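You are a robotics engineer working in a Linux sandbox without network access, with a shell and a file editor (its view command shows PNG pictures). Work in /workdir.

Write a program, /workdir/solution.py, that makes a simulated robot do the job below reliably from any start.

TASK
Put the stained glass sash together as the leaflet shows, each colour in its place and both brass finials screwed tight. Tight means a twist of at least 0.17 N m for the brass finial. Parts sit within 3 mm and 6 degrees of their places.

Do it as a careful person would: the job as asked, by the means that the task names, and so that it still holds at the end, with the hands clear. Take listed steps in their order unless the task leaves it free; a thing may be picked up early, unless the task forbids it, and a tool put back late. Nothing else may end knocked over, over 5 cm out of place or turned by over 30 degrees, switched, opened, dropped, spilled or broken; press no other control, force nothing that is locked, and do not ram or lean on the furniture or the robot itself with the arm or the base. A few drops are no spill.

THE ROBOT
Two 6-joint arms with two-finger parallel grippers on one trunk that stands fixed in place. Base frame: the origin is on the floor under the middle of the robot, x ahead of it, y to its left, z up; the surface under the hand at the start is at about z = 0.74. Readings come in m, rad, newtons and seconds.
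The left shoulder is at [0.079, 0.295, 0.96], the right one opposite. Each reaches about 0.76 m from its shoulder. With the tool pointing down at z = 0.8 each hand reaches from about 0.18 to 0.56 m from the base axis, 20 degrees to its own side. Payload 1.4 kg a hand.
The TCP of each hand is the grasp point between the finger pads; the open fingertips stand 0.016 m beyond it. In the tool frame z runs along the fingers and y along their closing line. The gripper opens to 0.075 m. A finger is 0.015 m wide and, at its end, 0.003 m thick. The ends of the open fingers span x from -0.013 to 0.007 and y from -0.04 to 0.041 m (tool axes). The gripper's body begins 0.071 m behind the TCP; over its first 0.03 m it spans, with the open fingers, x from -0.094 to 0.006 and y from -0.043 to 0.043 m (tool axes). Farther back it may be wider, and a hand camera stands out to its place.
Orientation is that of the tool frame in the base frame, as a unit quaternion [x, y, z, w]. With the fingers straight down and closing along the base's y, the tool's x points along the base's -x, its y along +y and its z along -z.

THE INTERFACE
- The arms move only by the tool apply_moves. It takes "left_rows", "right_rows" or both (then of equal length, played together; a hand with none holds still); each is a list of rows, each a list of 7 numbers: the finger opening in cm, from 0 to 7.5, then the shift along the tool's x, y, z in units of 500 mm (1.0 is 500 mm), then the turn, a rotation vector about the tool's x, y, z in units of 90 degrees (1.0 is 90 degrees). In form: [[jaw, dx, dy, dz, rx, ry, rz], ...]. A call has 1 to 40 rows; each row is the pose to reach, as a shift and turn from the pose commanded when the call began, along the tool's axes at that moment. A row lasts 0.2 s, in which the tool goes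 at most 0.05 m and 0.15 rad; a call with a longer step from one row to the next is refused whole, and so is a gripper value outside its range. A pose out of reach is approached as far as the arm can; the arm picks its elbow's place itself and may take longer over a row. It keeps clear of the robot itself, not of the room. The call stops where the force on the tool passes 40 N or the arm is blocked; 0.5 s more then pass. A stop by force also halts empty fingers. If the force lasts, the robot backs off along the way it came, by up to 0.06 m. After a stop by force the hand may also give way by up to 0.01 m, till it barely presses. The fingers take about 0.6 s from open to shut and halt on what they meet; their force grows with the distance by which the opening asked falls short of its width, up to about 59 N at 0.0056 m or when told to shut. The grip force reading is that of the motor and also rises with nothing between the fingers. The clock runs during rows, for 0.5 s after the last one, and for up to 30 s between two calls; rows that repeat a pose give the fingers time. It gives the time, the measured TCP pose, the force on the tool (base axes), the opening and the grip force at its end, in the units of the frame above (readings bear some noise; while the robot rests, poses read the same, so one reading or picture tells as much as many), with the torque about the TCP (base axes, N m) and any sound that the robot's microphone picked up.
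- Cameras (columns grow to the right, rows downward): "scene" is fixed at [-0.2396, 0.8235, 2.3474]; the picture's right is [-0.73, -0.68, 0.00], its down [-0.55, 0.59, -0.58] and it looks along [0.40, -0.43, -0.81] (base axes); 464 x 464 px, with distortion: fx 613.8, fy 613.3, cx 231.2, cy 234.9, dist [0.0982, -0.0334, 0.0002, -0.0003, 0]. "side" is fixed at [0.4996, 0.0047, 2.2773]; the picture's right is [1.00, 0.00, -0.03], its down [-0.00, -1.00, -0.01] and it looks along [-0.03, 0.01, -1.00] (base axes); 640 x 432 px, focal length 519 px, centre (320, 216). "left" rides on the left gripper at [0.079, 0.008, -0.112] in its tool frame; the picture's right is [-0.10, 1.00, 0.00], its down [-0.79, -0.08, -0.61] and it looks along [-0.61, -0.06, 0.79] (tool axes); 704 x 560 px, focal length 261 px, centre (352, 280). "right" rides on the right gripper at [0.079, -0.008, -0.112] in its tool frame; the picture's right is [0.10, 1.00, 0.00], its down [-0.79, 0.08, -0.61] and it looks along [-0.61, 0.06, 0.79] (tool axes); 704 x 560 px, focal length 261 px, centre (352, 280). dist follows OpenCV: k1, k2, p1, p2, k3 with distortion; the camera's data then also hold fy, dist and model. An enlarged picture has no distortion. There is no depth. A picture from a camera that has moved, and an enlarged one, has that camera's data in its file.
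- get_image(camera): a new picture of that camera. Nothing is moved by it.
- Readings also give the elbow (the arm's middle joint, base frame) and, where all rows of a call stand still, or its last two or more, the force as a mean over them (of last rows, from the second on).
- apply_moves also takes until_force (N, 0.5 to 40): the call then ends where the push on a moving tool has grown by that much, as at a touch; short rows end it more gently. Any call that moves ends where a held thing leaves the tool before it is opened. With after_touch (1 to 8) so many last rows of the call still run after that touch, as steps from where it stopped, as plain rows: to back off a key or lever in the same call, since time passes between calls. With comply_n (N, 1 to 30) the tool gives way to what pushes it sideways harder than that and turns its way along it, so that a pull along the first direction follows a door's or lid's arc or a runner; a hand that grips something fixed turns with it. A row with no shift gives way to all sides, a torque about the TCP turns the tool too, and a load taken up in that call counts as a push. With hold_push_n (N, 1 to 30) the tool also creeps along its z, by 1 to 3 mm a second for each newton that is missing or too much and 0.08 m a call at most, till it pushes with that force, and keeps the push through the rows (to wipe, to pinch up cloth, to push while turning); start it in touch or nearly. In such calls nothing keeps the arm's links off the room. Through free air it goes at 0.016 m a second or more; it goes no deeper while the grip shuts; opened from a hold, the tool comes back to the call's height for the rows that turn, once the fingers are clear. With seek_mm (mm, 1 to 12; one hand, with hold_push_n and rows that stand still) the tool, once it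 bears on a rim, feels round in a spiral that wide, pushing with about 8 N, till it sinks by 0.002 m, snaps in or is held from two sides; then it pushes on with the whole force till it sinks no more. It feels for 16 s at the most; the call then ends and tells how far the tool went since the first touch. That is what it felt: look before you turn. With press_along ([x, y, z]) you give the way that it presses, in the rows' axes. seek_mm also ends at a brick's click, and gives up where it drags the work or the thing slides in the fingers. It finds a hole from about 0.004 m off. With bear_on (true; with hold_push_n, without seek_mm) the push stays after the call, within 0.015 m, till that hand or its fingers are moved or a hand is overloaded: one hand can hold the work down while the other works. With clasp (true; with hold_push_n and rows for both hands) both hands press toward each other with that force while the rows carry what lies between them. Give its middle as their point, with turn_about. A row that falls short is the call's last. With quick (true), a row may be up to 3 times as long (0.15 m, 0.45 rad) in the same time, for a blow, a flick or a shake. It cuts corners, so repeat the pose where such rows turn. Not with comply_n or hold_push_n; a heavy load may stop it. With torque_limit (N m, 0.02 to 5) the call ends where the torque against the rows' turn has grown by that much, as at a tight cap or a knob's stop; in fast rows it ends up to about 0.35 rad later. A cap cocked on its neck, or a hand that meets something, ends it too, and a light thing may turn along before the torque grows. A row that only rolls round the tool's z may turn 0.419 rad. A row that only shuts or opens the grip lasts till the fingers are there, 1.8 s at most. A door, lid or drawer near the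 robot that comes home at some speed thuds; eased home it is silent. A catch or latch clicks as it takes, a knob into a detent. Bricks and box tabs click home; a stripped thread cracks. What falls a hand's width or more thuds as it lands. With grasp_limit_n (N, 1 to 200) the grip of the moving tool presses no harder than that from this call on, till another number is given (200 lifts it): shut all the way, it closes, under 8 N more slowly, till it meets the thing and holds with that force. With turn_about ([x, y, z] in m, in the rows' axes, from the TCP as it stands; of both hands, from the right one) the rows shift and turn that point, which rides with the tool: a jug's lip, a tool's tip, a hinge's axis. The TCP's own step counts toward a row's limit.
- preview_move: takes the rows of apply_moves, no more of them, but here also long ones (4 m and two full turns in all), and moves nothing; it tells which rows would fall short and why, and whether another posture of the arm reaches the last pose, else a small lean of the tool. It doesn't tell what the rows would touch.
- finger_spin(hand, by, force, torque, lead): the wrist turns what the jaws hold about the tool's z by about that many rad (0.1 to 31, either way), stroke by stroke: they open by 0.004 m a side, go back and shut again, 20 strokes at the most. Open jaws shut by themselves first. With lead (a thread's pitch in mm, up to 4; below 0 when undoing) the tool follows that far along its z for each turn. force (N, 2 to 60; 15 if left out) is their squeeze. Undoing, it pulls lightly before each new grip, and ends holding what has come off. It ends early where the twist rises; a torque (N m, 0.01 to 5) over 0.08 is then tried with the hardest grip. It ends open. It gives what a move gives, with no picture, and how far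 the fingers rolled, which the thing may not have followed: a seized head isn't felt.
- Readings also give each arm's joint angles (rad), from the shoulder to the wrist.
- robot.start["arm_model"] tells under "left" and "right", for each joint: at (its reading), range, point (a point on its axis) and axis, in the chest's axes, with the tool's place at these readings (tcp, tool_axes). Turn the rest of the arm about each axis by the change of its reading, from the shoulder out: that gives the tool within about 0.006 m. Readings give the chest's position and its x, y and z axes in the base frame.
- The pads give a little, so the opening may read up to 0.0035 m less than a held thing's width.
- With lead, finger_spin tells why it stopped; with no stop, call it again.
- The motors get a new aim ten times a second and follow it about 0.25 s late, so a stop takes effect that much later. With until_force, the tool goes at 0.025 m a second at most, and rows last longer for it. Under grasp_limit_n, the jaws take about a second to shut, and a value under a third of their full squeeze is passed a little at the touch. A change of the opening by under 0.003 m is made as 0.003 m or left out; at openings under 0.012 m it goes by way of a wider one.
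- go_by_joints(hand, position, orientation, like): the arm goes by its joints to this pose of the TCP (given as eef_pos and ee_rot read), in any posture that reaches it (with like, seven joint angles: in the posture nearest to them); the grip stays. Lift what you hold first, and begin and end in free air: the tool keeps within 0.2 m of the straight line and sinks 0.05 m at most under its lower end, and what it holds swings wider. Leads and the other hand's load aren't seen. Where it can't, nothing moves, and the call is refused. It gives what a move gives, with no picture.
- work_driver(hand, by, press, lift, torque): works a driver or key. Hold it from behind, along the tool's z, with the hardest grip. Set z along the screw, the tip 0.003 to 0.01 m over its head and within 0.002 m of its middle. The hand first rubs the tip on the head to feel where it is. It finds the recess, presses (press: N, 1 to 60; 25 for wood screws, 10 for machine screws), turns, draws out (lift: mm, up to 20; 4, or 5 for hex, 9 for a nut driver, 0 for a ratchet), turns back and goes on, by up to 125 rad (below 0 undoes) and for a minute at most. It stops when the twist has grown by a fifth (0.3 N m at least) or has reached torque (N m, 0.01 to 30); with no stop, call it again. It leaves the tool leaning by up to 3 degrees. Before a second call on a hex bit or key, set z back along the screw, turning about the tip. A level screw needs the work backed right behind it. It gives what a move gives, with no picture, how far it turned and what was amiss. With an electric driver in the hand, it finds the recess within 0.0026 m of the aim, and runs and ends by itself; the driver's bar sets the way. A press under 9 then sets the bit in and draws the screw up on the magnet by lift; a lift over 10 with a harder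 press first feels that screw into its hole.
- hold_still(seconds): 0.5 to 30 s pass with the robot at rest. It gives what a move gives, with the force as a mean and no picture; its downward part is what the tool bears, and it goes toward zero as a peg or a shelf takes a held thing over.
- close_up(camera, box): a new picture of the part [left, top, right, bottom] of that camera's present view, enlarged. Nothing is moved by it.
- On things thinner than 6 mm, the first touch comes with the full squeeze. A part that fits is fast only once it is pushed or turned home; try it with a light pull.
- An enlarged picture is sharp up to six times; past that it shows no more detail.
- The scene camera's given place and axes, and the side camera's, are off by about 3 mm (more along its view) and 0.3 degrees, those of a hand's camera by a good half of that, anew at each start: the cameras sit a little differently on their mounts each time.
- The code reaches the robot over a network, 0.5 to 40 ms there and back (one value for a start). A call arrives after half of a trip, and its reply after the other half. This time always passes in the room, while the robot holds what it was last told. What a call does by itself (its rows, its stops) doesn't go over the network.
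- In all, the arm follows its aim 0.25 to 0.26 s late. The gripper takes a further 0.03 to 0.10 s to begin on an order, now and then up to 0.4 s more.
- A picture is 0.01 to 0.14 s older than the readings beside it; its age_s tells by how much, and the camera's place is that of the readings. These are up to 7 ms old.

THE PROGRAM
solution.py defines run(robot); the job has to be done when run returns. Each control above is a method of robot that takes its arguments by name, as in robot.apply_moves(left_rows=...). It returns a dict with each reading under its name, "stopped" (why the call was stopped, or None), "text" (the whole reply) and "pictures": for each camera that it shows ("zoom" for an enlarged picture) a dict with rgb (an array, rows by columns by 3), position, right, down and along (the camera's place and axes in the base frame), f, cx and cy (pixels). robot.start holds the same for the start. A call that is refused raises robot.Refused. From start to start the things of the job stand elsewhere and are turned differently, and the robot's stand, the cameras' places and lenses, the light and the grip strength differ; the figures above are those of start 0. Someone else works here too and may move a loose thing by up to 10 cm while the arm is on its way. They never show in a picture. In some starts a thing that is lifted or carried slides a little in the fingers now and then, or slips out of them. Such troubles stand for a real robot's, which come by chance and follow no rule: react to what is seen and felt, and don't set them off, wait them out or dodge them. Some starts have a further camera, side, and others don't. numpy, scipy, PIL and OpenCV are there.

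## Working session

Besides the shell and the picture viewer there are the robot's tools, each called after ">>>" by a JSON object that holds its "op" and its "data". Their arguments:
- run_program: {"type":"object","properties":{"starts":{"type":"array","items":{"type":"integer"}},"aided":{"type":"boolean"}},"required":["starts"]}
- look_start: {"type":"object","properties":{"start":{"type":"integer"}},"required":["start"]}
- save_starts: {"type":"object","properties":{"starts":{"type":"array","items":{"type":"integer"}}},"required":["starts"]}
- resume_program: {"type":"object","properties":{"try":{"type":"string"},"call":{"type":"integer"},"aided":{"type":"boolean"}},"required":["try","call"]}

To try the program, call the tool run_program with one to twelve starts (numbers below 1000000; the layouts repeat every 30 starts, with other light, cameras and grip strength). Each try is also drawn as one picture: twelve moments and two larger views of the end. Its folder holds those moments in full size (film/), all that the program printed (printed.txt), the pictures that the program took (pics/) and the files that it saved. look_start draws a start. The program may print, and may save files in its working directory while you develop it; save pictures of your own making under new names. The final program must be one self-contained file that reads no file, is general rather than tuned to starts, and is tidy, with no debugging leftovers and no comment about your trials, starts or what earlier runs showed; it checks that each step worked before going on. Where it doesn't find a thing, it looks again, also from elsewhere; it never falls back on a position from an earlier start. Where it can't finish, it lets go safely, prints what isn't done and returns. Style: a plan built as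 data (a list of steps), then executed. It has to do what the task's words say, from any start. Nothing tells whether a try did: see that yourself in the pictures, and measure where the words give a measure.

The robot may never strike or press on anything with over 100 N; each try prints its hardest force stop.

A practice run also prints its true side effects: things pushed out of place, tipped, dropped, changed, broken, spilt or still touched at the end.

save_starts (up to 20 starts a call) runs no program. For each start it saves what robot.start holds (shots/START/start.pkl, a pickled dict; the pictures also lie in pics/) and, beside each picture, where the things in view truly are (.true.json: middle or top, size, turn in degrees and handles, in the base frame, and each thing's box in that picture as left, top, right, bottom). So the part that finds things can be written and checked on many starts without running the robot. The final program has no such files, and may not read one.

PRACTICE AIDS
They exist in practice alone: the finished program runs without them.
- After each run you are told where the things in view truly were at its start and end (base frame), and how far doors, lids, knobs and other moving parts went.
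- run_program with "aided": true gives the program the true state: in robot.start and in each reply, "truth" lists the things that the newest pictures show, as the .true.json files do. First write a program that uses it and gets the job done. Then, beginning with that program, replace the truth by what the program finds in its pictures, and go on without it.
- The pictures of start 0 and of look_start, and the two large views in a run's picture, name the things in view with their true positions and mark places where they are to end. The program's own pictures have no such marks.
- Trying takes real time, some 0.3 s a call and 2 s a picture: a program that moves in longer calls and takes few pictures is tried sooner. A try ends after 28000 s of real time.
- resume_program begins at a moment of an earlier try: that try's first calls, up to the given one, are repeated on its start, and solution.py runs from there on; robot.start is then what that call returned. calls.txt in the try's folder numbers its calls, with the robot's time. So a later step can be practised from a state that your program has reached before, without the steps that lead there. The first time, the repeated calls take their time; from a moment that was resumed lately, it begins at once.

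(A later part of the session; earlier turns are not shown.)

```bash
cd /workdir; cat src/c_model.py src/e_scene.py
```

```text
# ---------------------------------------------------------------------------------------------------------------------
# The model: bodies whose poses hang on each other, and the filter that holds the corrections to these poses.

class Filter:
    def __init__(self):
        self.mean, self.covariance = np.zeros(0), np.zeros((0, 0))

    def extend(self, sigma):
        """Adds unknowns with these standard deviations and gives their places."""
        size, more = len(self.mean), len(sigma)
        self.mean, self.covariance = np.pad(self.mean, (0, more)), np.pad(self.covariance, (0, more))
        self.fade(slice(size, size + more), 0, np.diag(np.square(sigma)))
        return slice(size, size + more)

    def fade(self, places, keep, noise):
        """Keeps that share of some unknowns, and adds noise to them."""
        self.mean[places] *= keep
        self.covariance[places] *= keep
        self.covariance[:, places] *= keep
        self.covariance[places, places] += noise


def doubt(shifts, turns):
    """The standard deviations of a twist, from mm and degrees."""
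    return np.r_[np.broadcast_to(shifts, 3) * MM, np.broadcast_to(turns, 3) * DEG]


class Body:
    """A part or a camera. Its pose is held relative to what carries it: the table (None), another body or a hand."""

    def __init__(self, filter_, kind, carrier, local, sigma):
        self.filter, self.kind, self.carrier, self.local, self.places = filter_, kind, carrier, local, filter_.extend(sigma)

    def __str__(self):
        return self.kind

    @property
    def shape(self):
        return SHAPES[self.kind]

    def relative(self):
        return self.local @ as_pose(self.filter.mean[self.places])

    def pose(self):
        return self.carrier.pose() @ self.relative() if self.carrier else self.relative()

    def centre(self):
        return apply(self.pose(), [self.shape.centre])[0]

    def jacobian(self):
        """The twist of the body for a change of each unknown."""
        J = self.carrier.jacobian() if self.carrier else np.zeros((6, len(self.filter.mean)))
        J[:, self.places] += adjoint(self.carrier.pose() @ self.local if self.carrier else self.local)
        return J

    def put(self, carrier, local, sigma=np.zeros(6)):
        """Starts afresh from a new pose."""
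        self.carrier, self.local = carrier, local
        self.filter.fade(self.places, 0, np.diag(np.square(sigma)))

    def loosen(self, sigma, pivot=None):
        """Allows that the body has moved, by a twist about its centre or about a pose given in its axes."""
        spread = adjoint(as_pose(self.filter.mean[self.places]) @ (shift(self.shape.centre) if pivot is None else pivot)) * sigma
        self.filter.fade(self.places, 1, spread @ spread.T)

    def jog(self, slide, yaw):
        """Allows that the body has slid and turned on the table, by about so many mm and degrees."""
        self.loosen(doubt([slide, slide, 0.02], [0.01, 0.01, yaw]), inverse(self.pose()) @ shift(self.centre()))

    def rides_on(self, other):
        return self is other or isinstance(self.carrier, Body) and self.carrier.rides_on(other)


# ---------------------------------------------------------------------------------------------------------------------
# Seeing: the edges of the bodies are looked for near where the model has them, from coarse to fine.

SEEN_WELL, SEEN_AT_ALL, FINEST = 0.24, 0.15, 0.8


class View:
    def __init__(self, picture, camera):
        self.camera, self.f, self.rgb = camera, picture["f"], np.ascontiguousarray(picture["rgb"])
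        self.middle, self.size = np.array([picture["cx"], picture["cy"]]) - 0.5, np.array(self.rgb.shape[1::-1])

    def project(self, points):
        """Pixels and depths of points of the room."""
        local = apply(inverse(self.camera.pose()), points)
        return local[..., :2] / np.maximum(local[..., 2:], 1e-3) * self.f + self.middle, local[..., 2]

    def shows(self, pixels, depths):
        return (depths > 0.03) & np.all((pixels > 4) & (pixels < self.size - 5), axis=-1)

    def rays(self, pixels):
        return np.column_stack([(pixels - self.middle) / self.f, np.ones(len(pixels))]) @ self.camera.pose()[:3, :3].T


class Camera(Body):
    def __init__(self, filter_, name, arm, picture, sigma):
        T = pose(picture["position"], Rotation.from_matrix(np.column_stack([picture[k] for k in ("right", "down", "along")])))
        super().__init__(filter_, name, arm, inverse(chain(name, arm.q)[6]) @ T if arm else T, sigma)
        self.whole, self.table_colour = View(picture, self), None


def ball_hits(origin, rays, balls):
    """Where each ray first meets one of the balls, as a multiple of the ray."""
    centres, length = balls[:, :3] - origin, np.linalg.norm(rays, axis=1, keepdims=True)
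    ahead = rays @ centres.T / length
    inside = balls[:, 3] ** 2 - np.sum(centres ** 2, axis=1) + ahead ** 2
    return np.where((inside > 0) & (ahead > 0), ahead - np.sqrt(np.abs(inside)), np.inf).min(axis=1) / length[:, 0]


class Outline:
    """The edges of one body that one view should show, and the changes of colour found across them."""

    def __init__(self, view, body, scene, plain):
        self.view, self.body = view, body
        shape, T, C = body.shape, body.pose(), view.camera.pose()
        points = apply(T, shape.points)
        pixels, depths = view.project(points)
        sight = shape.points - apply(inverse(T), [C[:3, 3]])
        front1, front2 = (np.sum(normals * sight, axis=1) < 0 for normals in (shape.normals1, shape.normals2))
        chosen = np.flatnonzero(view.shows(pixels, depths) & np.where(shape.rounded, front1 != front2, front1 | front2))
        if len(chosen):
            pitch = shape.spacing * view.f / np.median(depths[chosen])
            chosen = chosen[::max(1, int(4 / pitch), len(chosen) // 900)]
        rays = points[chosen] - C[:3, 3]
        chosen = chosen[scene.cast(view.camera, rays)[0] > 1 - 0.7 * MM / np.linalg.norm(rays, axis=1)]
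        tangents = view.project(points[chosen] + 0.1 * MM * shape.tangents[chosen] @ T[:3, :3].T)[0] - pixels[chosen]
        usable = np.linalg.norm(tangents, axis=1) * depths[chosen] / view.f > 0.03 * MM
        normals = unit(tangents) @ [[0, 1], [-1, 0]]
        before, after = (scene.cast(view.camera, view.rays(pixels[chosen] + s * normals))[1] for s in (-2, 2))
        change = COLOURS[after] - COLOURS[before]
        change -= change.mean(axis=1, keepdims=True)
        signed = (np.linalg.norm(change, axis=1) > 35) & (before != UNKNOWN) & (after != UNKNOWN) & (shape.materials[chosen] < STEEL)
        hole = (shape.materials[chosen] == HOLE) & (shape.material == WOOD)
        inward = view.project(points[chosen] + 0.1 * MM * shape.normals2[chosen] @ T[:3, :3].T)[0] - pixels[chosen]
        change[hole] = np.sign(np.sum(inward * normals, axis=1))[hole, None] * (COLOURS[HOLE] - COLOURS[WOOD])
        signed |= hole
        usable &= signed | plain
        chosen, self.normals, self.change, self.signed = (a[usable] for a in (chosen, normals, unit(change), signed))
        self.pixels, self.scale = pixels[chosen], view.f / depths[chosen]
        self.edges = np.unique(shape.edge_numbers[chosen], return_inverse=True)[1]
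        slope = -np.sum(self.normals * (self.pixels - view.middle), axis=1) / view.f
        push = np.column_stack([self.normals, slope]) * self.scale[:, None] @ C[:3, :3].T @ T[:3, :3]
        self.rows = np.hstack([push, np.cross(shape.points[chosen], push)])
        self.jacobian = adjoint(inverse(T)) @ (body.jacobian() - view.camera.jacobian())

    def spread(self):
        """By how many pixels the edges may lie off."""
        covariance = self.jacobian @ self.body.filter.covariance @ self.jacobian.T
        return np.sqrt(np.percentile(np.sum(self.rows @ covariance * self.rows, axis=1), 80))

    def probe(self, sigma):
        """Finds the three strongest changes of colour across each edge point."""
        steps = np.arange(-int(2 * sigma) - 4, int(2 * sigma) + 5)
        profile = 0.0
        for aside in (-2, 0, 2):
            at = (self.pixels + aside * self.normals @ [[0, 1], [-1, 0]])[:, None] + steps[:, None] * self.normals[:, None]
            profile += cv2.remap(self.view.rgb, at.astype(np.float32), None, cv2.INTER_LINEAR, None, cv2.BORDER_REPLICATE) / 3
        slope = profile[:, 2:] - profile[:, :-2]
        score = np.where(self.signed[:, None], np.einsum("nsc,nc->ns", slope, self.change), np.linalg.norm(slope, axis=2) / 2)
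        a, b, c = score[:, :-2], score[:, 1:-1], score[:, 2:]
        offsets = steps[2:-2] + np.clip((a - c) / np.minimum(a - 2 * b + c, -1e-6) / 2, -0.5, 0.5)
        strengths = np.where((b > a) & (b >= c) & (b > 3), b * b / (b * b + 144), 0)
        best = np.argsort(-strengths, axis=1)[:, :3]
        self.offsets, self.strengths = np.take_along_axis(offsets, best, 1), np.take_along_axis(strengths, best, 1)
        self.sigma = sigma

    def evidence(self, twist):
        """What the edges near a twist of the body say of it, as information matrix and vector; each edge may be biased."""
        likely = self.strengths * np.exp(-((self.offsets - (self.rows @ twist)[:, None]) / self.sigma) ** 2 / 2)
        total = likely.sum(axis=1)
        offsets, self.weights = np.sum(likely * self.offsets, axis=1) / (total + 1e-9), total / (total + 0.3)
        weights = self.weights / self.sigma ** 2 / 2
        table = np.column_stack([self.rows, offsets])
        sums = np.stack([np.bincount(self.edges, weights * column) for column in table.T], axis=1)
        bias = (self.body.shape.doubt * self.scale.mean()) ** 2 + (0.3 * self.sigma) ** 2
        joint = table.T * weights @ table - sums.T / (np.bincount(self.edges, weights) + 1 / bias) @ sums
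        return joint[:6, :6], joint[:6, 6]

    def coverage(self):
        """How well the edges that were found, and all of them, fix each direction; those between colours count the most."""
        ways = unit(self.rows[:, :3])
        weighted = ways.T * np.where(self.signed, 1, 0.2)
        return np.array([weighted * self.weights @ ways, weighted @ ways])


def support(body, outlines):
    """The share of a body's edges that were found, in the direction for which it is least. In the frame, only its height is open."""
    found, expected = sum(outline.coverage() for outline in outlines if outline.body is body)
    floor = (0.01 * np.trace(expected) + 2) * np.eye(3)
    shares = np.array([expected + floor, found + floor * np.trace(found) / np.trace(expected)])
    return np.linalg.eigvals(np.linalg.solve(*shares[:, 2:, 2:] if str(body.carrier) == "frame" else shares)).real.min()


def certainty(supports, body):
    """From 1 on, a body counts as seen. Brass mirrors what is near it, and so shows fewer edges; of the frame, no more than
    a stud may show beside the head rail."""
    share = max(supports.get(body, 0), 0, *[supports[rail] for rail in supports if rail.kind == "head rail" and rail.carrier is body])
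    return share / (SEEN_WELL if body.kind != "finial" else SEEN_AT_ALL if body.carrier else 0.8 * SEEN_WELL)


def fit(scene, views, bodies, within=np.inf):
    """Corrects the model by the edges of these bodies in these views; tells for each body in sight how well it fits."""
    state, prior = scene.filter, scene.filter.mean.copy()
    sigmas = {}
    for view, body in itertools.product(views, [body for body in bodies if body.kind != "leaflet"]):
        outline = Outline(view, body, scene, True)
        if len(outline.rows) >= 12:
            sigmas[view, body] = np.clip(min(1.3 * outline.spread(), within * outline.scale.mean()), 2 * FINEST, 30)
    supports = {}
    while sigmas:
        outlines = [Outline(view, body, scene, sigma < 4) for (view, body), sigma in sigmas.items()]
        outlines = [outline for outline in outlines if len(outline.rows) >= 8]
        for outline in outlines:
            outline.probe(sigmas[outline.view, outline.body])
        last = max(sigmas.values()) <= FINEST
        twists = [np.zeros(6)] * len(outlines)
        start = state.mean.copy()
        for round_ in range(6):
            found = [outline.evidence(twist) for outline, twist in zip(outlines, twists)]
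            if last and round_ == 4:
                supports = {body: support(body, outlines) for body in {outline.body for outline in outlines}}
                found = [pair for pair, outline in zip(found, outlines) if supports[outline.body] > SEEN_AT_ALL]
                outlines = [outline for outline in outlines if supports[outline.body] > SEEN_AT_ALL]
            if not outlines:
                state.mean, gain = prior.copy(), None
                break
            H = np.vstack([outline.jacobian for outline in outlines])
            A, b = block_diag(*[matrix for matrix, _ in found]), np.concatenate([vector for _, vector in found])
            HP = H @ state.covariance
            gain = np.linalg.solve(np.eye(len(b)) + HP @ H.T @ A, HP).T
            state.mean = prior + gain @ (b - A @ H @ (prior - start))
            twists = (H @ (state.mean - start)).reshape(-1, 6)
        if last:
            if gain is not None:
                covariance = state.covariance - gain @ A @ HP
                state.covariance = (covariance + covariance.T) / 2
            break
        sigmas = {pair: max(FINEST, 0.5 * sigma) for pair, sigma in sigmas.items()}
    return supports


# ---------------------------------------------------------------------------------------------------------------------
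# The scene: what stands where, what a ray meets, and how far a hand stays from it all.

FAR, ARMS_APART = 0.03, 0.045
ROBOT_BODY = Solids([grid((-0.25, 0.187), (-0.415, 0.415), (0, 0.925)), grid((-0.2, 0.03), span(0.16), (0.9, 2)),
                     *[grid(span(0.12, 0.06), span(0.12, 0.3 * side), (0.9, 1.02)) for side in SIDE.values()]])


class NoWay(Trouble):
    """No free path was found."""


class Scene:
    def __init__(self, robot):
        self.filter, self.bodies, self.table = Filter(), [], None
        self.arms = [Arm(robot, self.filter, hand) for hand in SIDE]
        self.arms[0].other, self.arms[1].other = self.arms[::-1]

    def add(self, kind, carrier, local, sigma):
        self.bodies.append(Body(self.filter, kind, carrier, local, sigma))
        return self.bodies[-1]

    def save(self):
        return self.filter.mean.copy(), self.filter.covariance.copy(), [(body, body.carrier, body.local) for body in self.bodies]

    def restore(self, saved):
        self.filter.mean, self.filter.covariance, self.bodies = saved[0].copy(), saved[1].copy(), [body for body, _, _ in saved[2]]
        for body, carrier, local in saved[2]:
            body.carrier, body.local = carrier, local

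    def all(self, kind):
        return [body for body in self.bodies if body.kind == kind]

    def held(self, arm):
        return next((body for body in self.bodies if body.carrier is arm), None)

    def poses(self, without=()):
        """Where the bodies stand, leaving out some of them with all that they carry."""
        return {body: body.pose() for body in self.bodies if not any(body.rides_on(other) for other in without)}

    def inside_table(self, points):
        """How far within the table's rim points lie."""
        if self.table is None:
            return np.ones(points.shape[:-1])
        return -(points[..., :2] @ self.table[:, :2].T + self.table[:, 2]).max(axis=-1)

    def cast(self, camera, rays):
        """How far each ray from a camera gets, as a multiple of the ray, and the material that it meets."""
        origin = camera.pose()[:3, 3]
        nearest = (TABLE_Z - 2 * MM - origin[2]) / np.minimum(rays[:, 2], -1e-6)
        material = np.where(self.inside_table(origin + nearest[:, None] * rays) > 0, TABLE, UNKNOWN)
        if not len(rays):
            return nearest, material
        for body, T in self.poses().items():
            ball = np.r_[apply(T, [body.shape.centre])[0], body.shape.radius]
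            near = np.flatnonzero((ball_hits(origin, rays, ball[None]) < nearest) | (np.linalg.norm(ball[:3] - origin) < ball[3]))
            if len(near):
                t = body.shape.hits(apply(inverse(T), [origin])[0], rays[near] @ T[:3, :3])
                material[near[t < nearest[near]]] = body.shape.material
                nearest[near] = np.minimum(nearest[near], t)
        for arm in self.arms:
            balls = arm.balls(which=slice(None))
            balls[:, 3] += 1.5 * MM if arm.camera is camera else 3 * MM
            t = ball_hits(origin, rays, balls[np.linalg.norm(balls[:, :3] - origin, axis=1) > balls[:, 3] + 0.02])
            material[t < nearest] = UNKNOWN
            nearest = np.minimum(nearest, t)
        return nearest, material


def gaps(points, radii, standing):
    """For each set of balls (sets x balls x 3), the least gap to the standing bodies; FAR at the most."""
    least = np.full(len(points), FAR)
    radii = np.broadcast_to(radii, points.shape[:2])
    low = np.nonzero(points[..., 2] - radii < max([apply(T, b.shape.box)[:, 2].max() for b, T in standing.items()], default=0) + FAR)
    sets, points, radii = low[0], points[low], radii[low]
    for body, T in standing.items():
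        box = apply(T, body.shape.box)
        near = np.flatnonzero(np.abs(points[:, 1] - box[:, 1].mean()) < np.ptp(box[:, 1]) / 2 + radii + FAR)
        near = near[np.all(np.abs(points[near] - box.mean(axis=0)) < np.ptp(box, axis=0) / 2 + radii[near, None] + FAR, axis=1)]
        if len(near):
            np.minimum.at(least, sets[near], body.shape.rough.distance(apply(inverse(T), points[near])) - radii[near])
    return least


def hand_gaps(arm, q, opening, standing, table_allowance=0.0):
    """For each posture, the least gap between the arm and the bodies, the table or the robot's own body."""
    links = arm.links(q)
    centres, radii = arm_balls(links)
    points, radii = np.concatenate([apply(links[:, 6], hand_balls(opening)[..., :3]), centres], axis=1), np.r_[SHUT_HAND[:, 3], radii]
    own = ROBOT_BODY.distance(points[:, COARSE].reshape(-1, 3)).reshape(len(q), -1) - radii[COARSE]
    table = points[..., 2] - radii - TABLE_Z + table_allowance
    return np.min([gaps(points, radii, standing), own.min(axis=1), table.min(axis=1)], axis=0)


def arm_gaps(arm, q, balls, load=np.zeros((0, 3))):
    """For each posture, the least gap between the arm with its load and the balls of the other arm."""
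    links, hand = arm.links(q), np.vstack([hand_balls(arm.width)[COARSE], np.pad(load[::6], ((0, 0), (0, 1)), constant_values=0.01)])
    centres, radii = arm_balls(links)
    points, radii = np.concatenate([apply(links[:, 6], hand[:, :3]), centres], axis=1), np.r_[hand[:, 3], radii]
    nearest = (cdist(points.reshape(-1, 3), balls[:, :3]) - balls[:, 3]).min(axis=1)
    return (nearest.reshape(len(q), -1) - radii).min(axis=1)


def load_points(scene, body):
    """Points on a body and on all that it carries, in its own axes."""
    back = inverse(body.pose())
    return np.vstack([apply(back @ other.pose(), other.shape.skin) for other in scene.bodies if other.rides_on(body)])


def way_out(tools):
    """The direction in which a hand leaves a grasp: between straight up and straight back."""
    return unit(Z - tools[..., :3, 2])


def joint_line(a, b):
    return np.linspace(a, b, int(np.abs(b - a) @ [30, 30, 25, 18, 18, 10]) + 2)[1:]


def connect(ends, samples, is_free):
    """Grows a tree of free routes from either end toward each sample, till both reach one; gives that route, or None."""
    def grow(tree, target):
        route = min(tree, key=lambda route: np.linalg.norm(route[-1] - target))
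        line = joint_line(route[-1], target)
        free = np.r_[is_free(line), False].argmin()
        if free == len(line) or free > 3:
            tree.append(route + [line[-1 if free == len(line) else free - 2]])
            return tree[-1]
        return route

    trees = [[[end]] for end in ends]
    for sample, (first, second) in itertools.product(samples, (trees, trees[::-1])):
        route = grow(first, sample)
        rest = grow(second, route[-1])
        if np.allclose(rest[-1], route[-1]):
            return (route + rest[-2::-1])[::1 if first is trees[0] else -1]
    return None


def straightened(route, is_free):
    """A route with its corners cut, in small steps."""
    path = np.vstack([route[0], *[joint_line(a, b) for a, b in zip(route, route[1:])]])
    for share in (1, 0.8, 0.6, 0.45, 0.3, 0.2, 0.12) if len(route) > 2 else ():
        for at in np.linspace(0, 1 - share, int(2.2 / share) - 1):
            a, b = (round(part * (len(path) - 1)) for part in (at, at + share))
            line = joint_line(path[a], path[b])
            if len(line) < b - a - 1 and is_free(line).all():
                path = np.vstack([path[:a + 1], line, path[b + 1:]])
    return path[1:]


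def find_path(scene, arm, goal):
    """A path of joint angles to the goal that keeps a margin from everything, or as much of it as its ends do."""
    held, balls, random = scene.held(arm), arm.other.balls(), np.random.default_rng(0)
    standing = scene.poses([held] if held else [])
    load = apply(held.relative(), load_points(scene, held)) if held else np.zeros((0, 3))

    def room(q):
        least = np.minimum(hand_gaps(arm, q, arm.width, standing), arm_gaps(arm, q, balls, load) - ARMS_APART + 0.012)
        if held:
            points = apply(arm.links(q)[:, 6], load)
            own = ROBOT_BODY.distance(points.reshape(-1, 3)).reshape(len(q), -1).min(axis=1)
            least = np.min([least, gaps(points, 0, standing), own, points[..., 2].min(axis=1) - TABLE_Z], axis=0)
        return least

    def is_free(q):
        needed = np.min([room_there + 2.5 * margin * np.linalg.norm(q - end, axis=1) for end, room_there in zip(ends, end_rooms)], axis=0)
        return room(q) > np.minimum(margin, needed)

    def samples(count):
        yield goal
        tools = arm.links(ends)[:, 6]
        postures = np.vstack([arm.solve(shift(length * way) @ tools) for length in (0.03, 0.06, 0.12) for way in (Z, way_out(tools))])
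        for spread in np.linspace(0.15, 0.5, count):
            postures = postures[~np.isnan(postures).any(axis=1)]
            yield from postures[is_free(postures)] if len(postures) else ()
            middles = arm.q + random.uniform(-0.3, 1.3, (8, 1)).clip(0, 1) * (goal - arm.q)
            raised = arm.solve(shift(random.uniform([-0.1, -0.1, 0.03], [0.1, 0.1, 0.25], (8, 3))) @ arm.links(middles)[:, 6])
            scattered = middles + spread * (random.normal(size=(8, 6)) * [0.7, 0.7, 0.7, 0.7, 0.5, 0.7] - [0, 1, 0.3, 0, 0, 0])
            postures = np.vstack([raised[:4], np.clip(scattered, JOINT_LOW + JOINT_MARGIN, JOINT_HIGH - JOINT_MARGIN)])

    ends = np.array([arm.q, goal])
    end_rooms = room(ends) - 2 * MM
    for margin, count in ((0.02, 6), (0.012, 8), (0.006, 20)):
        route = connect(ends, samples(count), is_free)
        if route:
            return straightened(route, is_free)
    raise NoWay(f"the {arm} finds no free way")
```

```bash
cd /workdir; cat src/g_grasps.py src/h_hands.py
```

```text
# ---------------------------------------------------------------------------------------------------------------------
# Grasps: poses of the tool in a part's axes. A rough grasp isn't square to the part; it serves only to fetch it nearer.

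Grasps = namedtuple("Grasps", "poses points widths openings costs rough")
FINGERTIP, PADS = np.array([1.5, 0, 16]) * MM, np.zeros(3)
MASSES = {"frame": 0.38, "rail": 0.11, "upright": 0.04, "finial": 0.07, "bar": 0.01, "pane": 0.05, "block": 0.11}


def grasp_family(width, points, tilts, yaws=(0, 180), leans=(0,), best_tilt=0, by=FINGERTIP, cost=0.0, rough_opening=None,
                 axes=np.eye(4)):
    """Grasps that bring the tool's point 'by' to one of the points (mm); a tilt turns the fingers away from the camera."""
    angles = grid(yaws, tilts, leans)
    point, (yaw, tilt, lean) = np.repeat(points, len(angles), axis=0), np.tile(angles.T, len(points))
    poses = shift(point * MM) @ turn(Z, yaw * DEG) @ turn(X, lean * DEG) @ turn(Y, np.pi - tilt * DEG) @ shift(-by)
    each = np.ones(len(poses))
    return Grasps(inverse(axes) @ poses, apply(inverse(axes), point * MM), width * MM * each, min((rough_opening or width + 16) * MM, OPEN) * each,
                  cost + ((tilt - best_tilt) / 45) ** 2 + (lean / 12) ** 2, each * bool(rough_opening) > 0)


def joined(*families):
    return Grasps(*map(np.concatenate, zip(*families)))


def chosen(grasps, which):
    return Grasps(*(field[which] for field in grasps))


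def askew(angle):
    return angle, -angle, 180 + angle, 180 - angle


def presses(kind, rest):
    """Ways to bear with shut fingers on the middle of a lying part, in order to drag it."""
    box = apply(rest, SHAPES[kind].box) / MM
    top, stances = np.r_[box[:, :2].mean(axis=0), box[:, 2].max()], [*grid((0, 25, 50), [0]), *grid([0], (-66, -55, -40, 40, 55, 66))]
    ways = joined(*[grasp_family(0, [top + (4 + tilt / 10 + abs(lean) / 25) * Z], [tilt], range(0, 360, 20), [lean], axes=rest)
                    for tilt, lean in stances])
    return ways._replace(openings=ways.widths, rough=~ways.rough)


def make_grasps():
    stiles, shaft, tilts = grid((-134.5, 134.5), [0], (70, 105, 140)), grid([0], [0], (75, 95, 115, 135)), np.arange(-30, 51, 5)
    slots, lying = (-RACK_PITCH, 0, RACK_PITCH), dict(by=FINGERTIP / 2, axes=FINIAL_LYING)
    upright, lying_upright = (joined(grasp_family(24, shaft, angles, best_tilt=best, by=by),
                                     grasp_family(20, shaft, angles, (90, 270), best_tilt=best, by=by, cost=0.1))
                              for angles, best, by in ((np.arange(-55, 56, 10), 25, PADS), (np.arange(60, 131, 10), 80, 0.75 * FINGERTIP)))
    by_the_ends = [grasp_family(65.7, points, (-50, -36, 36, 44, 50, 52, 54, 55, 68), (90, 270), cost=5, rough_opening=75, axes=turn(Z, yaw) @ rest)
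                   for points, rest in zip(([[0, -8, 7], [0, -8.5, 10]], [[0, -5, 16]]), RESTS["cross bar"]) for yaw in (0, np.pi)]
    pane = grasp_family(4, grid(np.arange(-24, 25, 3), [0], [54]), np.arange(-15, 41, 5), best_tilt=10)
    by_the_edges = [grasp_family(64, grid((-28, 0, 28), [0], [0.8 + 6.5 * abs(np.sin(tilt * DEG))]), [tilt], axes=RESTS["red pane"][0])
                    for tilt in tilts]
    rail = joined(grasp_family(30, grid(np.arange(-90, 91, 15), [0], [6]), np.arange(-20, 41, 10)),
                  grasp_family(20, grid(np.arange(-90, 91, 30), [0], [20]), np.arange(-20, 41, 10), rough_opening=35, axes=RESTS["head rail"][1]))
    return {
        "upright": upright, "lying upright": lying_upright,
        "cross bar": joined(grasp_family(20, grid(np.arange(-18, 19, 6), [0], [7.5]), tilts, best_tilt=10),
                            grasp_family(20, [[0, 0, 7.5]], tilts[2::2], leans=(-17, -9, 9, 17), cost=1, rough_opening=33),
                            grasp_family(20, [[0, 0, 7.5]], tilts[6::2], askew(20), (-9, 0, 9), cost=2, rough_opening=46),
                            grasp_family(20, [[0, 0, 7]], tilts[6::2], askew(40), cost=4, rough_opening=66),
                            grasp_family(20, grid((-26, 26), [0], [9]), (-35, -25, 35, 45, 50, 53), cost=2, rough_opening=36),
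                            grasp_family(14, [[0, 0, 8]], tilts, rough_opening=30, axes=RESTS["cross bar"][1]), *by_the_ends),
        "block": grasp_family(60, grid([0], (-30, 0, 30), [10]), np.arange(-20, 41, 10), (90, 270)),
        "head rail": rail._replace(costs=rail.costs + 15 * np.abs(rail.points[:, 0])),
        "finial": joined(grasp_family(24, [[0, 0, 4]], [0], np.arange(0, 360, 30)),
                         grasp_family(24, [[0, 0, 9]], (-20, 20, 30, 40), np.arange(0, 360, 30), by=FINGERTIP / 2),
                         grasp_family(24, [[0, 0, 15]], tilts, **lying),
                         grasp_family(24, [[0, 0, 17]], tilts[::2], leans=(-22, -11, 11, 22), rough_opening=36, **lying),
                         grasp_family(24, [[0, 0, 15]], tilts, askew(15), cost=1, rough_opening=44, **lying),
                         grasp_family(24, [[0, 0, 16]], tilts[6::2], askew(20), (-12, 12), cost=1, rough_opening=44, **lying),
                         grasp_family(24, [[0, 0, 15]], tilts, askew(30), cost=2, rough_opening=46, **lying),
                         grasp_family(32, [[8.5, 0, 15]], tilts, (90, 270), cost=3, rough_opening=52, **lying)),
        "frame": joined(grasp_family(40, grid(np.arange(-30, 31, 15), [0], [13]), np.arange(-10, 31, 10)),
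                        grasp_family(27, stiles, np.arange(-10, 71, 10), (90, 270), best_tilt=30, by=PADS, cost=0.5),
                        grasp_family(24, stiles, np.arange(0, 71, 10), best_tilt=30, by=PADS, cost=3)),
        "rack": grasp_family(19.8, grid((-20, 0, 20), slots, [11]), np.arange(-20, 31, 10), leans=(-8, -4, 0, 4, 8)),
        "hooked pane": grasp_family(16, grid([0], slots, [56]), (0, 10), leans=(-30, -22, -14, 14, 22, 30), rough_opening=34),
        "pane's corner": grasp_family(4, grid((-22, 22), [0], [48]), (-60, -52, -45, -38, -30, 30, 38, 45, 52, 60)),
        "lying pane": joined(*by_the_edges), **{name + " pane": pane for name in GLASS}}


GRASPS = make_grasps()
FINIAL_GRASP = GRASPS["finial"].poses[0]


def posture_costs(q):
    """Grows near the ends of the joints; infinite for postures out of reach."""
    tight = np.maximum(0, [0.75 - q[..., 2], 4 * (q[..., 3] - 1.42), np.abs(q[..., 5]) - 1.75])
    return np.nan_to_num(2 * tight.sum(axis=0), nan=np.inf, posinf=np.inf)


# ---------------------------------------------------------------------------------------------------------------------
# Looking and moving about.

REST = np.array([-0.6, -0.1, 1.3, 1.45, np.pi / 2, 0])
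TRAVEL_PACE = 0.042


class Lost(Trouble):
    def __init__(self, body):
        super().__init__(f"the {body} isn't where it was")
        self.body = body


def corners(*bodies):
    return np.vstack([apply(body.pose(), body.shape.box) for body in bodies])


def in_sight(scene, view, points):
    """Whether most of these points lie in a view, with nothing known before them."""
    rays = points - view.camera.pose()[:3, 3]
    return np.mean(view.shows(*view.project(points)) & (scene.cast(view.camera, rays)[0] > 0.9)) > 0.75


def share_in_sight(eye, points, balls, standing):
    """The share of the points that neither the balls nor, from some way off, the standing bodies hide from the eye."""
    rays = points - eye - 0.05 * unit(points - eye)
    hits = [body.shape.rough.hits(apply(inverse(T), [eye])[0], rays @ T[:3, :3]) for body, T in standing.items()]
    return np.mean(np.min([ball_hits(eye, points - eye, balls), *hits], axis=0) > 1)


def unsettle(body, mm):
    """Allows that a body has shifted by about so many mm: between the fingers, with its holder, or on the table."""
    if isinstance(body.carrier, Arm):
        body.loosen(doubt([mm, 0.1 * mm, mm], [0.2 * mm, 1.2 * mm, 0.2 * mm]), inverse(body.relative()))
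    elif body.carrier:
        body.loosen(doubt([0.3, 0.2, 0.1], 0.2) * max(1, mm))
        unsettle(body.carrier, mm)
    else:
        body.jog(mm, min(mm * 0.05 / body.shape.radius, 30))


def other_poses(body):
    """How else a body may be where it was, each way with its doubt: slid down in the fingers, stuck higher up in its holder,
    or, if it is a lying finial, resting another way."""
    local, radius, centre = body.relative(), body.shape.radius, shift(body.shape.centre)
    if isinstance(body.carrier, Arm):
        down = unit(body.carrier.pose()[2, :3] * [-1, 0, -1])
        return [(shift(slip * down) @ local, doubt(0.3, 0.3)) for slip in np.arange(6 * MM, min(0.045, 0.6 * radius), 6 * MM)]
    if body.carrier:
        slants = centre @ turn(Y, np.array([0, -20, 20][:3 if body.kind == "cross bar" else 1]) * DEG) @ inverse(centre)
        return [(shift(rise * Z) @ local @ slant, doubt([0.7, 0.3, 4], [0.7, 0.3 / radius, 0.5]))
                for rise in np.arange(8, 41, 8) * MM for slant in slants]
    if body.kind == "finial" and local[2, 2] < 0.5:
        flat = local @ inverse(rest_of("finial", local))
        return [(T, doubt(0, 0)) for rest in RESTS["finial"][:2] for T in flat @ turn(Z, [0, np.pi]) @ rest if not np.allclose(T, local, atol=0.05)]
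    return []


def bore_evidence(scene, view, finial):
    """End on, a finial's outline is the same either way round. Where its base should show: from -1 to 1, whether the bore does."""
    T, eye = finial.pose(), view.camera.pose()[:3, 3]
    rings = apply(T, lathe([(r, 0) for r in (2.5, 3.5, 5, 7)], sides=24) * MM)
    if unit(T[:3, 3] - eye) @ T[:3, 2] < 0.5 or not in_sight(scene, view, rings):
        return 0.0
    bore, chamfer, base, beyond = np.log(at_points(view, view.rgb[..., 0], rings, 0) + 15.0).reshape(4, -1)
    step = np.median(np.maximum(np.abs(bore - base), np.abs(chamfer - base)))
    return np.clip(step / (np.median(np.abs(beyond - base)) + 0.03) / 2 - 2, -1, 1)


class Hands:
    def __init__(self, robot):
        self.robot, self.scene = robot, Scene(robot)
        self.arms = self.scene.arms

    def picture(self, camera, points=None, border=0.02):
        """A view from a camera, enlarged to the points and a border round them."""
        whole = camera.whole
        corner, size = np.zeros(2), whole.size
        if points is not None:
            pixels, depths = whole.project(points)
            reach = border * whole.f / max(depths.min(), 0.05)
            low, high = np.clip([pixels.min(axis=0) - reach, pixels.max(axis=0) + reach], 0, whole.size)
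            size = whole.size * np.clip(np.max((high - low) / whole.size), 1 / 6, 1)
            corner = np.clip((low + high - size) / 2, 0, whole.size - size)
        if size[0] > 0.8 * whole.size[0] and camera.carrier:
            reply, name = self.robot.get_image(camera=camera.kind), camera.kind
        else:
            reply, name = self.robot.close_up(camera=camera.kind, box=np.r_[corner, corner + size].astype(int).tolist()), "zoom"
        return View(reply["pictures"][name], camera)

    def locate(self, bodies, arms, spots=None, leeway=0.7, needed=1.0, hidden=False):
        """Looks at bodies, or at spots of them, and corrects the model. They are expected to have shifted by a leeway (mm);
        failing that, farther, or the cameras aren't quite where they seem, or the first body has taken another pose.
        That one has to be seen, unless it may be hidden; the others may always lie out of sight."""
        scene, first = self.scene, bodies[0]
        views = [self.picture(arm.camera, spot) for arm in arms for spot in spots or [corners(*bodies)]]
        before, tried, ambiguous = scene.save(), [], first.kind == "finial" and not first.carrier
        for mm, astray, other in [(leeway, [], ()), (4, [], ()), (leeway, arms, ()), (11, [], ()), *[(4, [], way) for way in other_poses(first)]]:
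            if other:
                first.put(first.carrier, *other)
            for body in bodies:
                unsettle(body, mm)
            for arm in astray:
                arm.mistrust()
            supports = fit(scene, views, scene.bodies)
            shares = [certainty(supports, body) if body in supports or body is first and (tried or not hidden) else 2.1 for body in bodies]
            merit = np.mean(shares) + 2 * np.mean(list(supports.values()) or [0]) - 0.1 * min(len(tried), 3) - 0.2 * bool(astray)
            if ambiguous:
                evidence = sum(bore_evidence(scene, view, first) for view in views)
                merit, shares[0] = merit + 1.5 * evidence, shares[0] * (evidence > -0.7)
            tried.append((merit - 9 * (min(shares) < needed), shares, scene.save()))
            scene.restore(before)
            if min(shares) > 2 and np.median(list(supports.values()) or [1]) > SEEN_WELL and not ambiguous:
                break
        _, shares, after = max(tried, key=lambda result: result[0])
        if min(shares) < needed:
            raise Lost(bodies[np.argmin(shares)])
        scene.restore(after)

    def travel(self, arm, goal, alone=False):
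        """Goes to a posture through free air; the other arm makes way if it has to."""
        other = arm.other
        if np.isnan(goal).any():
            raise Trouble(f"the {arm} can't reach that far")
        if np.abs(goal - arm.q).max() < 0.02:
            return
        if arm.astray:
            arm.resume()
        way = np.linspace(arm.q, goal, 8)[1:]
        if not alone and arm_gaps(arm, way, other.balls()).min() < ARMS_APART + 0.045 and not self.scene.held(other):
            try:
                self.travel(other, REST, alone=True)
            except NoWay:
                self.travel(arm, REST, alone=True)
                self.travel(other, REST, alone=True)
        arm.follow(find_path(self.scene, arm, goal), TRAVEL_PACE)

    def withdraw(self, arm, way):
        """Backs an open hand off in a straight line till nothing is between its fingers."""
        tools = shift(np.arange(0.02, 0.15, 0.01)[:, None] * way) @ arm.pose()
        q = arm.solve(tools, margin=0.4)
        reached = ~np.isnan(q).any(axis=1)
        if reached.any():
            clear = hand_gaps(arm, q[reached], 0, self.scene.poses()) > 0.015
            arm.glide(tools[reached][clear.argmax() if clear.any() else -1])

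    def watch(self, arm, points, busy=(), along=None, distances=(0.25, 0.3, 0.35, 0.42)):
        """Brings a hand's camera to where it sees the points, best along a line, clear of the other arm's busy postures."""
        scene, other, target = self.scene, arm.other, points.mean(axis=0)
        heading, dip, distance, roll, aside = grid(np.arange(0, 360, 15) * DEG, np.array([15, 30, 45, 60, 80]) * DEG, distances,
                                                   (-0.9, -0.45, 0, 0.45, 0.9), (0, 15 * DEG)).T
        eyes = shift(target) @ turn(Z, heading) @ turn(Y, np.pi / 2 + dip) @ shift(-distance[:, None] * Z)
        q = arm.solve(eyes @ turn(Z, roll) @ turn(Y, aside) @ shift(-arm.camera.local[:3, 3]), margin=1.5)
        q = np.vstack([q[~np.isnan(q).any(axis=1)], arm.q])
        cameras = arm.links(q)[:, 6] @ arm.camera.local
        sights = apply(inverse(cameras), [target])[:, 0]
        costs = 3 * np.linalg.norm(sights, axis=1) + 0.15 * np.linalg.norm(q - arm.q, axis=1) + 0.2 * np.any(q != arm.q, axis=1)
        costs[(unit(sights) @ unit(np.array([0, -0.45, 1])) < 0.93) | (sights[:, 2] < 0.8 * min(distances) - 0.03)] = np.inf
        if along is not None:
            costs += 2 * (1 - (unit(target - cameras[:, :3, 3]) @ along) ** 2)
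        hiding, standing, barred = other.balls(), scene.poses(), 0
        balls = np.vstack([hiding, *[other.balls(posture) for posture in busy if not np.isnan(posture).any()]])
        screens = {body: T for body, T in standing.items() if np.linalg.norm(body.centre() - target) > body.shape.radius}
        for k in np.argsort(costs)[:np.isfinite(costs).sum()]:
            if (arm_gaps(arm, q[k][None], balls)[0] > ARMS_APART + 0.005 and share_in_sight(cameras[k, :3, 3], points, hiding, screens) > 0.7
                    and hand_gaps(arm, q[k][None], arm.width, standing)[0] > 0.02):
                with contextlib.suppress(NoWay):
                    self.travel(arm, q[k], alone=True)
                    return [arm]
                barred += 1
                if barred > 2:
                    break
        return []
```

```bash
cd /workdir; sed -n 1,250p src/i_plan.py
```

```text
# ---------------------------------------------------------------------------------------------------------------------
# The steps of the leaflet. A part's seat lies at x along the frame and z above the table. The other numbers are heights
# over the seat: at 'entry' the part first meets the frame, at 'inside' it can't catch on anything any more, and from
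# 'fall' on it may be let go, where the wedge-shaped fingers can't follow it down between the uprights. All in mm.
# A finial's seat is the start of its thread.

Step = namedtuple("Step", "kind x z entry inside fall")
RAIL_SURFACE, THREAD = STILE_TOP + 20, 5.8
STEPS = [
    *[Step("upright", x, 9, 17, 9, 0) for x in (-MORTISE_X, MORTISE_X)],
    *[Step(colour + " pane", x, 26, 137, 129, 48) for colour, x in (("blue", BAY_X), ("red", 0), ("blue", -BAY_X))],
    *[Step("cross bar", x, 86.7, 76.3, 68, 30) for x in (-BAY_X, 0, BAY_X)],
    *[Step(colour + " pane", x, 97.4, 65.6, 58, 0) for colour, x in (("yellow", BAY_X), ("green", 0), ("yellow", -BAY_X))],
    Step("head rail", 0, STILE_TOP, 32, 3.5, 0),
    *[Step("finial", x, RAIL_SURFACE + THREAD, 6.2, 2.7, 0) for x in (-STUD_X, STUD_X)],
]
SHELVING = Step("any part", 0, 0, 16, 7, 0)


def seat_of(step, height=0.0):
    return shift([step.x * MM, 0, step.z * MM + height])


def twists_of(kind):
    """The turns about the upright axis that leave a part as it is."""
    return turn(Z, np.arange(0, 360, 15 if kind == "finial" else 180) * DEG)


# ---------------------------------------------------------------------------------------------------------------------
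# Planning, on tables of poses: which hand takes a part and how, and what has to be moved first to bring it in reach.

Carry = namedtuple("Carry", "body arm grasp goal cost holder", defaults=[None])
Placed = namedtuple("Placed", "shape name")
LEAST_GAPS = np.array([2.5, 2.5, 1, -0.5]) * MM
LEVEL_LOADS, FIXTURES = ("frame", "rack"), ("rack", "block", "leaflet")
ON_ITS_SIDE = shift(38 * MM * Z) @ turn(Z, [0, 0, np.pi, np.pi]) @ turn(Y, 2 * [np.pi / 2, -np.pi / 2]) @ shift(-32 * MM * Z)
SHELVES = {"upright": "block", **{name + " pane": "rack" for name in GLASS}}


def on_its_side(part, T):
    return SHELVES.get(part.kind) == "rack" and abs(T[2, 0]) > 0.9


def ways_to_raise(part, T):
    """The grasps for a fallen part and its stances in a slot. A pane can be pinched off the table only by its long edges,
    and so comes to stand on a short one; from there it can be turned by a corner."""
    if part.kind == "upright":
        return GRASPS["lying upright"], twists_of(part.kind)
    return (GRASPS["pane's corner"], twists_of(part.kind)) if on_its_side(part, T) else (GRASPS["lying pane"], ON_ITS_SIDE)


def slides(body, grasp):
    """Whether a load is slid over the table, as the grasp couldn't hold it level."""
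    return grasp.widths < (0.025 if body.kind in LEVEL_LOADS else 1 * MM)


def stays_level(body, grasp):
    return body.kind in LEVEL_LOADS or slides(body, grasp)


def arrives(move, site):
    return np.allclose(move.goal[:3, 3], site[:3, 3])


def ways_to_lay(kind, T):
    """The rests in which a part may be set down, the better first. A bar on its side can be turned far enough to fall flat."""
    rest = rest_of(kind, T)
    if kind == "finial" and rest[2, 2] < -0.1:
        return [FINIAL_LYING, rest]
    if kind in ("cross bar", "head rail") and abs(rest[2, 2]) < 0.5:
        return [*turn(X, np.array([15, 42]) * DEG * rest[2, 1]), rest]
    return [rest]


def lift_of(body):
    return 0.024 if isinstance(body.carrier, Body) else 0.008


def riders(standing, body):
    """A body and what it carries, as far as the plan hasn't taken that off."""
    return [b for b, T in standing.items() if b is body or isinstance(b, Body) and b.rides_on(body)
            and np.allclose(inverse(standing[body]) @ T, inverse(body.pose()) @ b.pose(), atol=0.01)]


def moved(standing, body, T):
    """The poses after a body has been put at T, along with what it carries."""
    return {**standing, **{b: T @ inverse(standing[body]) @ standing[b] for b in riders(standing, body)}}


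def without(standing, *bodies):
    gone = [b for body in bodies for b in riders(standing, body)]
    return {b: T for b, T in standing.items() if b not in gone}


def swept(body, start, goal):
    """The room that a body needs to slide from one pose to another."""
    return {Placed(body.shape, (body, k)): T for k, T in enumerate(between(start, goal, 5))}


def elbow_room(body, T):
    """The room that a hand needs round a small part."""
    return {Placed(SHAPES["rack"], (body, k)): shift([*T[:2, 3], TABLE_Z]) @ turn(Z, k * np.pi / 2) for k in (0, 1)}


def is_near(body, standing, others, distance):
    return gaps(apply(standing[body], body.shape.skin)[None], 0, others)[0] < distance


def built_before(step):
    """The frame and the parts that are in it when a step begins, in the frame's axes."""
    return {Placed(SHAPES["frame"], None): np.eye(4), **{Placed(SHAPES[s.kind], s): seat_of(s) for s in STEPS[:STEPS.index(step)]}}


def lowest_heights(step, grasps, opening):
    """For each grasp (in the seat's axes), how near to the seat the hand can bring the part; infinite if not near enough."""
    heights = np.r_[np.arange(0, step.fall + 1, 2), np.linspace(step.fall + 8, step.entry + 20, 3)] * MM
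    built, hand = built_before(step), hand_balls(opening)
    free = np.ones(len(grasps), bool)
    lowest = np.full(len(grasps), np.inf)
    for height in heights[::-1]:
        free[free] = gaps(apply(seat_of(step, height) @ grasps[free], hand[:, :3]), hand[:, 3], built) > 1.5 * MM
        lowest[free & (height <= step.fall * MM)] = height
    return lowest


def stroke_angles(arm, seat):
    """The longest clockwise run of angles, 200 degrees at the most, at which a hand can hold a finial on its stud."""
    angles = np.arange(360, -360, -5) * DEG
    q = arm.solve(seat @ shift([[-THREAD * MM * Z], [0.03 * Z]]) @ turn(Z, angles) @ FINIAL_GRASP)
    able = np.flatnonzero(np.isfinite(posture_costs(q)).all(axis=0))
    run = max(np.split(able, np.flatnonzero(np.diff(able) > 1) + 1), key=len)
    spare = max(0, len(run) - 41) // 2
    return angles[run[spare:len(run) - spare]]


class Planner:
    """Its variety is raised after a failure, so that other ways get their turn; its least gap is lowered where it finds no way."""

    def __init__(self, scene, frame):
        self.scene, self.frame, self.falls, self.seats, self.site = scene, frame, {}, {}, np.eye(4)
        self.random, self.variety, self.least_gap = np.random.default_rng(0), 0.0, LEAST_GAPS[0]

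    def reach_costs(self, arm, T, grasps, standing, lift, costs, enough):
        """Adds to each grasp's cost that of taking or leaving a body at T, and of lifting it from there. The cheapest grasps are
        checked till enough of them are found free; the cost of all others is infinite."""
        tools, checked = T @ grasps.poses, np.full(len(costs), np.inf)
        able = np.flatnonzero(np.isfinite(costs) & (tools[:, 2, 2] < -0.3))
        out = way_out(tools[able])
        q = arm.solve(shift(np.array([0 * out, 0.02 * out, 0.045 * out, 0 * out + lift * Z])) @ tools[able])
        costs = costs[able] + posture_costs(q).max(axis=0)
        order = np.argsort(costs)[:np.isfinite(costs).sum()]
        for k in np.split(order, range(enough, len(order), 30)):
            for postures in (q[:1], q[1:]):
                if len(k):
                    openings = np.tile(grasps.openings[able[k]], len(postures))
                    gap = hand_gaps(arm, postures[:, k].reshape(-1, 6), openings, standing, 2 * MM).reshape(-1, len(k)).min(axis=0)
                    costs[k] += 150 * np.maximum(0, 6 * MM - gap)
                    k = k[gap > self.least_gap]
            checked[able[k]] = costs[k]
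            if np.isfinite(checked).sum() >= enough:
                break
        return checked

    def taking_costs(self, arm, body, grasps, standing, costs, enough):
        costs = costs + self.random.uniform(0, self.variety, len(costs))
        return self.reach_costs(arm, standing[body], grasps, standing, lift_of(body), costs, enough)

    def seat_costs(self, arm, step, site):
        """The cost of each twist and grasp of the part for setting it into the frame at that site."""
        grasps = GRASPS[step.kind]
        poses, square = twists_of(step.kind)[:, None] @ grasps.poses, ~grasps.rough
        if step not in self.falls:
            self.falls[step] = np.full(poses.shape[:2], np.inf)
            falls = lowest_heights(step, poses[:, square].reshape(-1, 4, 4), grasps.widths[square].max() + 4 * MM)
            self.falls[step][:, square] = falls.reshape(len(poses), -1)
        if not np.array_equal(site, self.site):
            self.site, self.seats = site, {}
        if (arm, step) not in self.seats:
            liking = {"upright": 8 * grasps.points[:, 2], "finial": grasps.poses[:, 2, 2] + 1}
            costs = grasps.costs + liking.get(step.kind, 0) + 80 * self.falls[step]
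            able = np.isfinite(costs)
            heights = np.array([self.falls[step][able], np.full(able.sum(), (step.entry + 22) * MM)])
            q = arm.solve(site @ shift(heights[..., None] * Z) @ seat_of(step) @ poses[able], margin=1.3)
            costs[able] += posture_costs(q).max(axis=0) + 0.1 * np.nan_to_num(np.abs(q[0, :, 4] - np.pi / 2))
            self.seats[arm, step] = costs
        return self.seats[arm, step]

    def fitting(self, step, part, standing):
        """The best way to take a part and set it into the frame, or None."""
        site, grasps, twists, ways = standing[self.frame], GRASPS[part.kind], twists_of(part.kind), []
        for arm in self.scene.arms:
            costs = self.seat_costs(arm, step, site)
            least = costs.min(axis=0)
            costs = costs + self.taking_costs(arm, part, grasps, standing, least, 4) - np.where(np.isfinite(least), least, 0)
            twist, k = np.unravel_index(np.argsort(costs, axis=None)[:min(16, np.isfinite(costs).sum())], costs.shape)
            if len(k):
                q = arm.solve(site @ seat_of(step, step.entry * MM) @ twists[twist] @ grasps.poses[k], margin=0)
                free = hand_gaps(arm, q, grasps.widths[k], without(standing, part)) > 0
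                ways += [Carry(part, arm, chosen(grasps, j), seat_of(step) @ twists[i], costs[i, j], self.frame)
                         for i, j in zip(twist[free], k[free])]
        return min(ways, key=lambda way: way.cost, default=None)

    def level_path(self, arm, body, grasp, standing, goal):
        """Poses along which a heavy body can be carried level to the goal, or None."""
        start, others = standing[body], without(standing, body)
        load, step, share = load_points(self.scene, body), as_twist(inverse(start) @ goal), np.linspace(0, 1, 25)
        leads = (1, 2, 0.5) if abs(step[5]) > 0.3 else (1,)
        for height, lead in itertools.product((0.001,) if slides(body, grasp) else (0.008, 0.045, 0.07, 0.1), leads):
            poses = shift(height * Z) @ start @ shift(np.outer(share, step[:3])) @ turn(Z, share ** lead * step[5])
            q = arm.solve(poses @ grasp.poses)
            if np.isnan(q).any() or np.abs(np.diff(q, axis=0)).max() > 0.5:
                continue
            room = np.minimum(gaps(apply(poses, load), 0, others), hand_gaps(arm, q, grasp.widths, others, 0.02))
            if np.all(room > np.minimum(0.012, np.minimum(room[0] + 0.03 * share, room[-1] + 0.03 * share[::-1]) - 3 * MM)):
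                return poses
        return None

    def carrying(self, body, standing, goals, worth=lambda goal: 0, grasps=None, enough=1):
        """The best way to carry a body to one of the first few goals that will do; worth(goal) is the cost of leaving it there."""
        grasps, takes, found = grasps or GRASPS[body.kind], [], []
        for arm in self.scene.arms:
            costs = self.taking_costs(arm, body, grasps, standing, grasps.costs, 40)
            able = np.flatnonzero(np.isfinite(costs))
            if len(able) and len(goals):
                q = arm.solve(goals[:, None] @ grasps.poses[able[::1 + len(able) * len(goals) // 8000]])
                takes.append((arm, costs, np.isfinite(posture_costs(q)).any(axis=1)))
        for k in np.flatnonzero(np.any([reach for _, _, reach in takes] or [[False]], axis=0))[:50]:
            after, ways = moved(standing, body, goals[k]), []
            for arm, costs, reach in takes:
                total = self.reach_costs(arm, goals[k], grasps, after, 0.02, costs, 6) if reach[k] else []
                ways += [Carry(body, arm, chosen(grasps, j), goals[k], total[j]) for j in np.flatnonzero(np.isfinite(total))]
            further = worth(goals[k]) if ways else np.inf
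            for way in sorted(ways, key=lambda way: way.cost)[:8] if np.isfinite(further) else []:
                if not stays_level(body, way.grasp) or self.level_path(way.arm, body, way.grasp, standing, way.goal) is not None:
                    found.append(way._replace(cost=way.cost + further))
                    break
            if len(found) >= enough:
                break
        return min(found, key=lambda way: way.cost, default=None)

    def free_places(self, body, rest, worlds):
        spots = grid(np.arange(0.24, 0.62, 0.02), np.arange(-0.56, 0.57, 0.02), [TABLE_Z - apply(rest, body.shape.skin)[:, 2].min()])
        return self.handy(body, (shift(spots) @ turn(Z, self.random.uniform(0, 2 * np.pi, (4, len(spots))))).reshape(-1, 4, 4) @ rest, worlds)

    def handy(self, body, goals, worlds):
        """Those poses on the table that keep clear of everything in each of these worlds; the handier ones first."""
        points = apply(goals, body.shape.skin[::1 + len(body.shape.skin) // 30])
        points[..., 2] = TABLE_Z + 4 * MM
```

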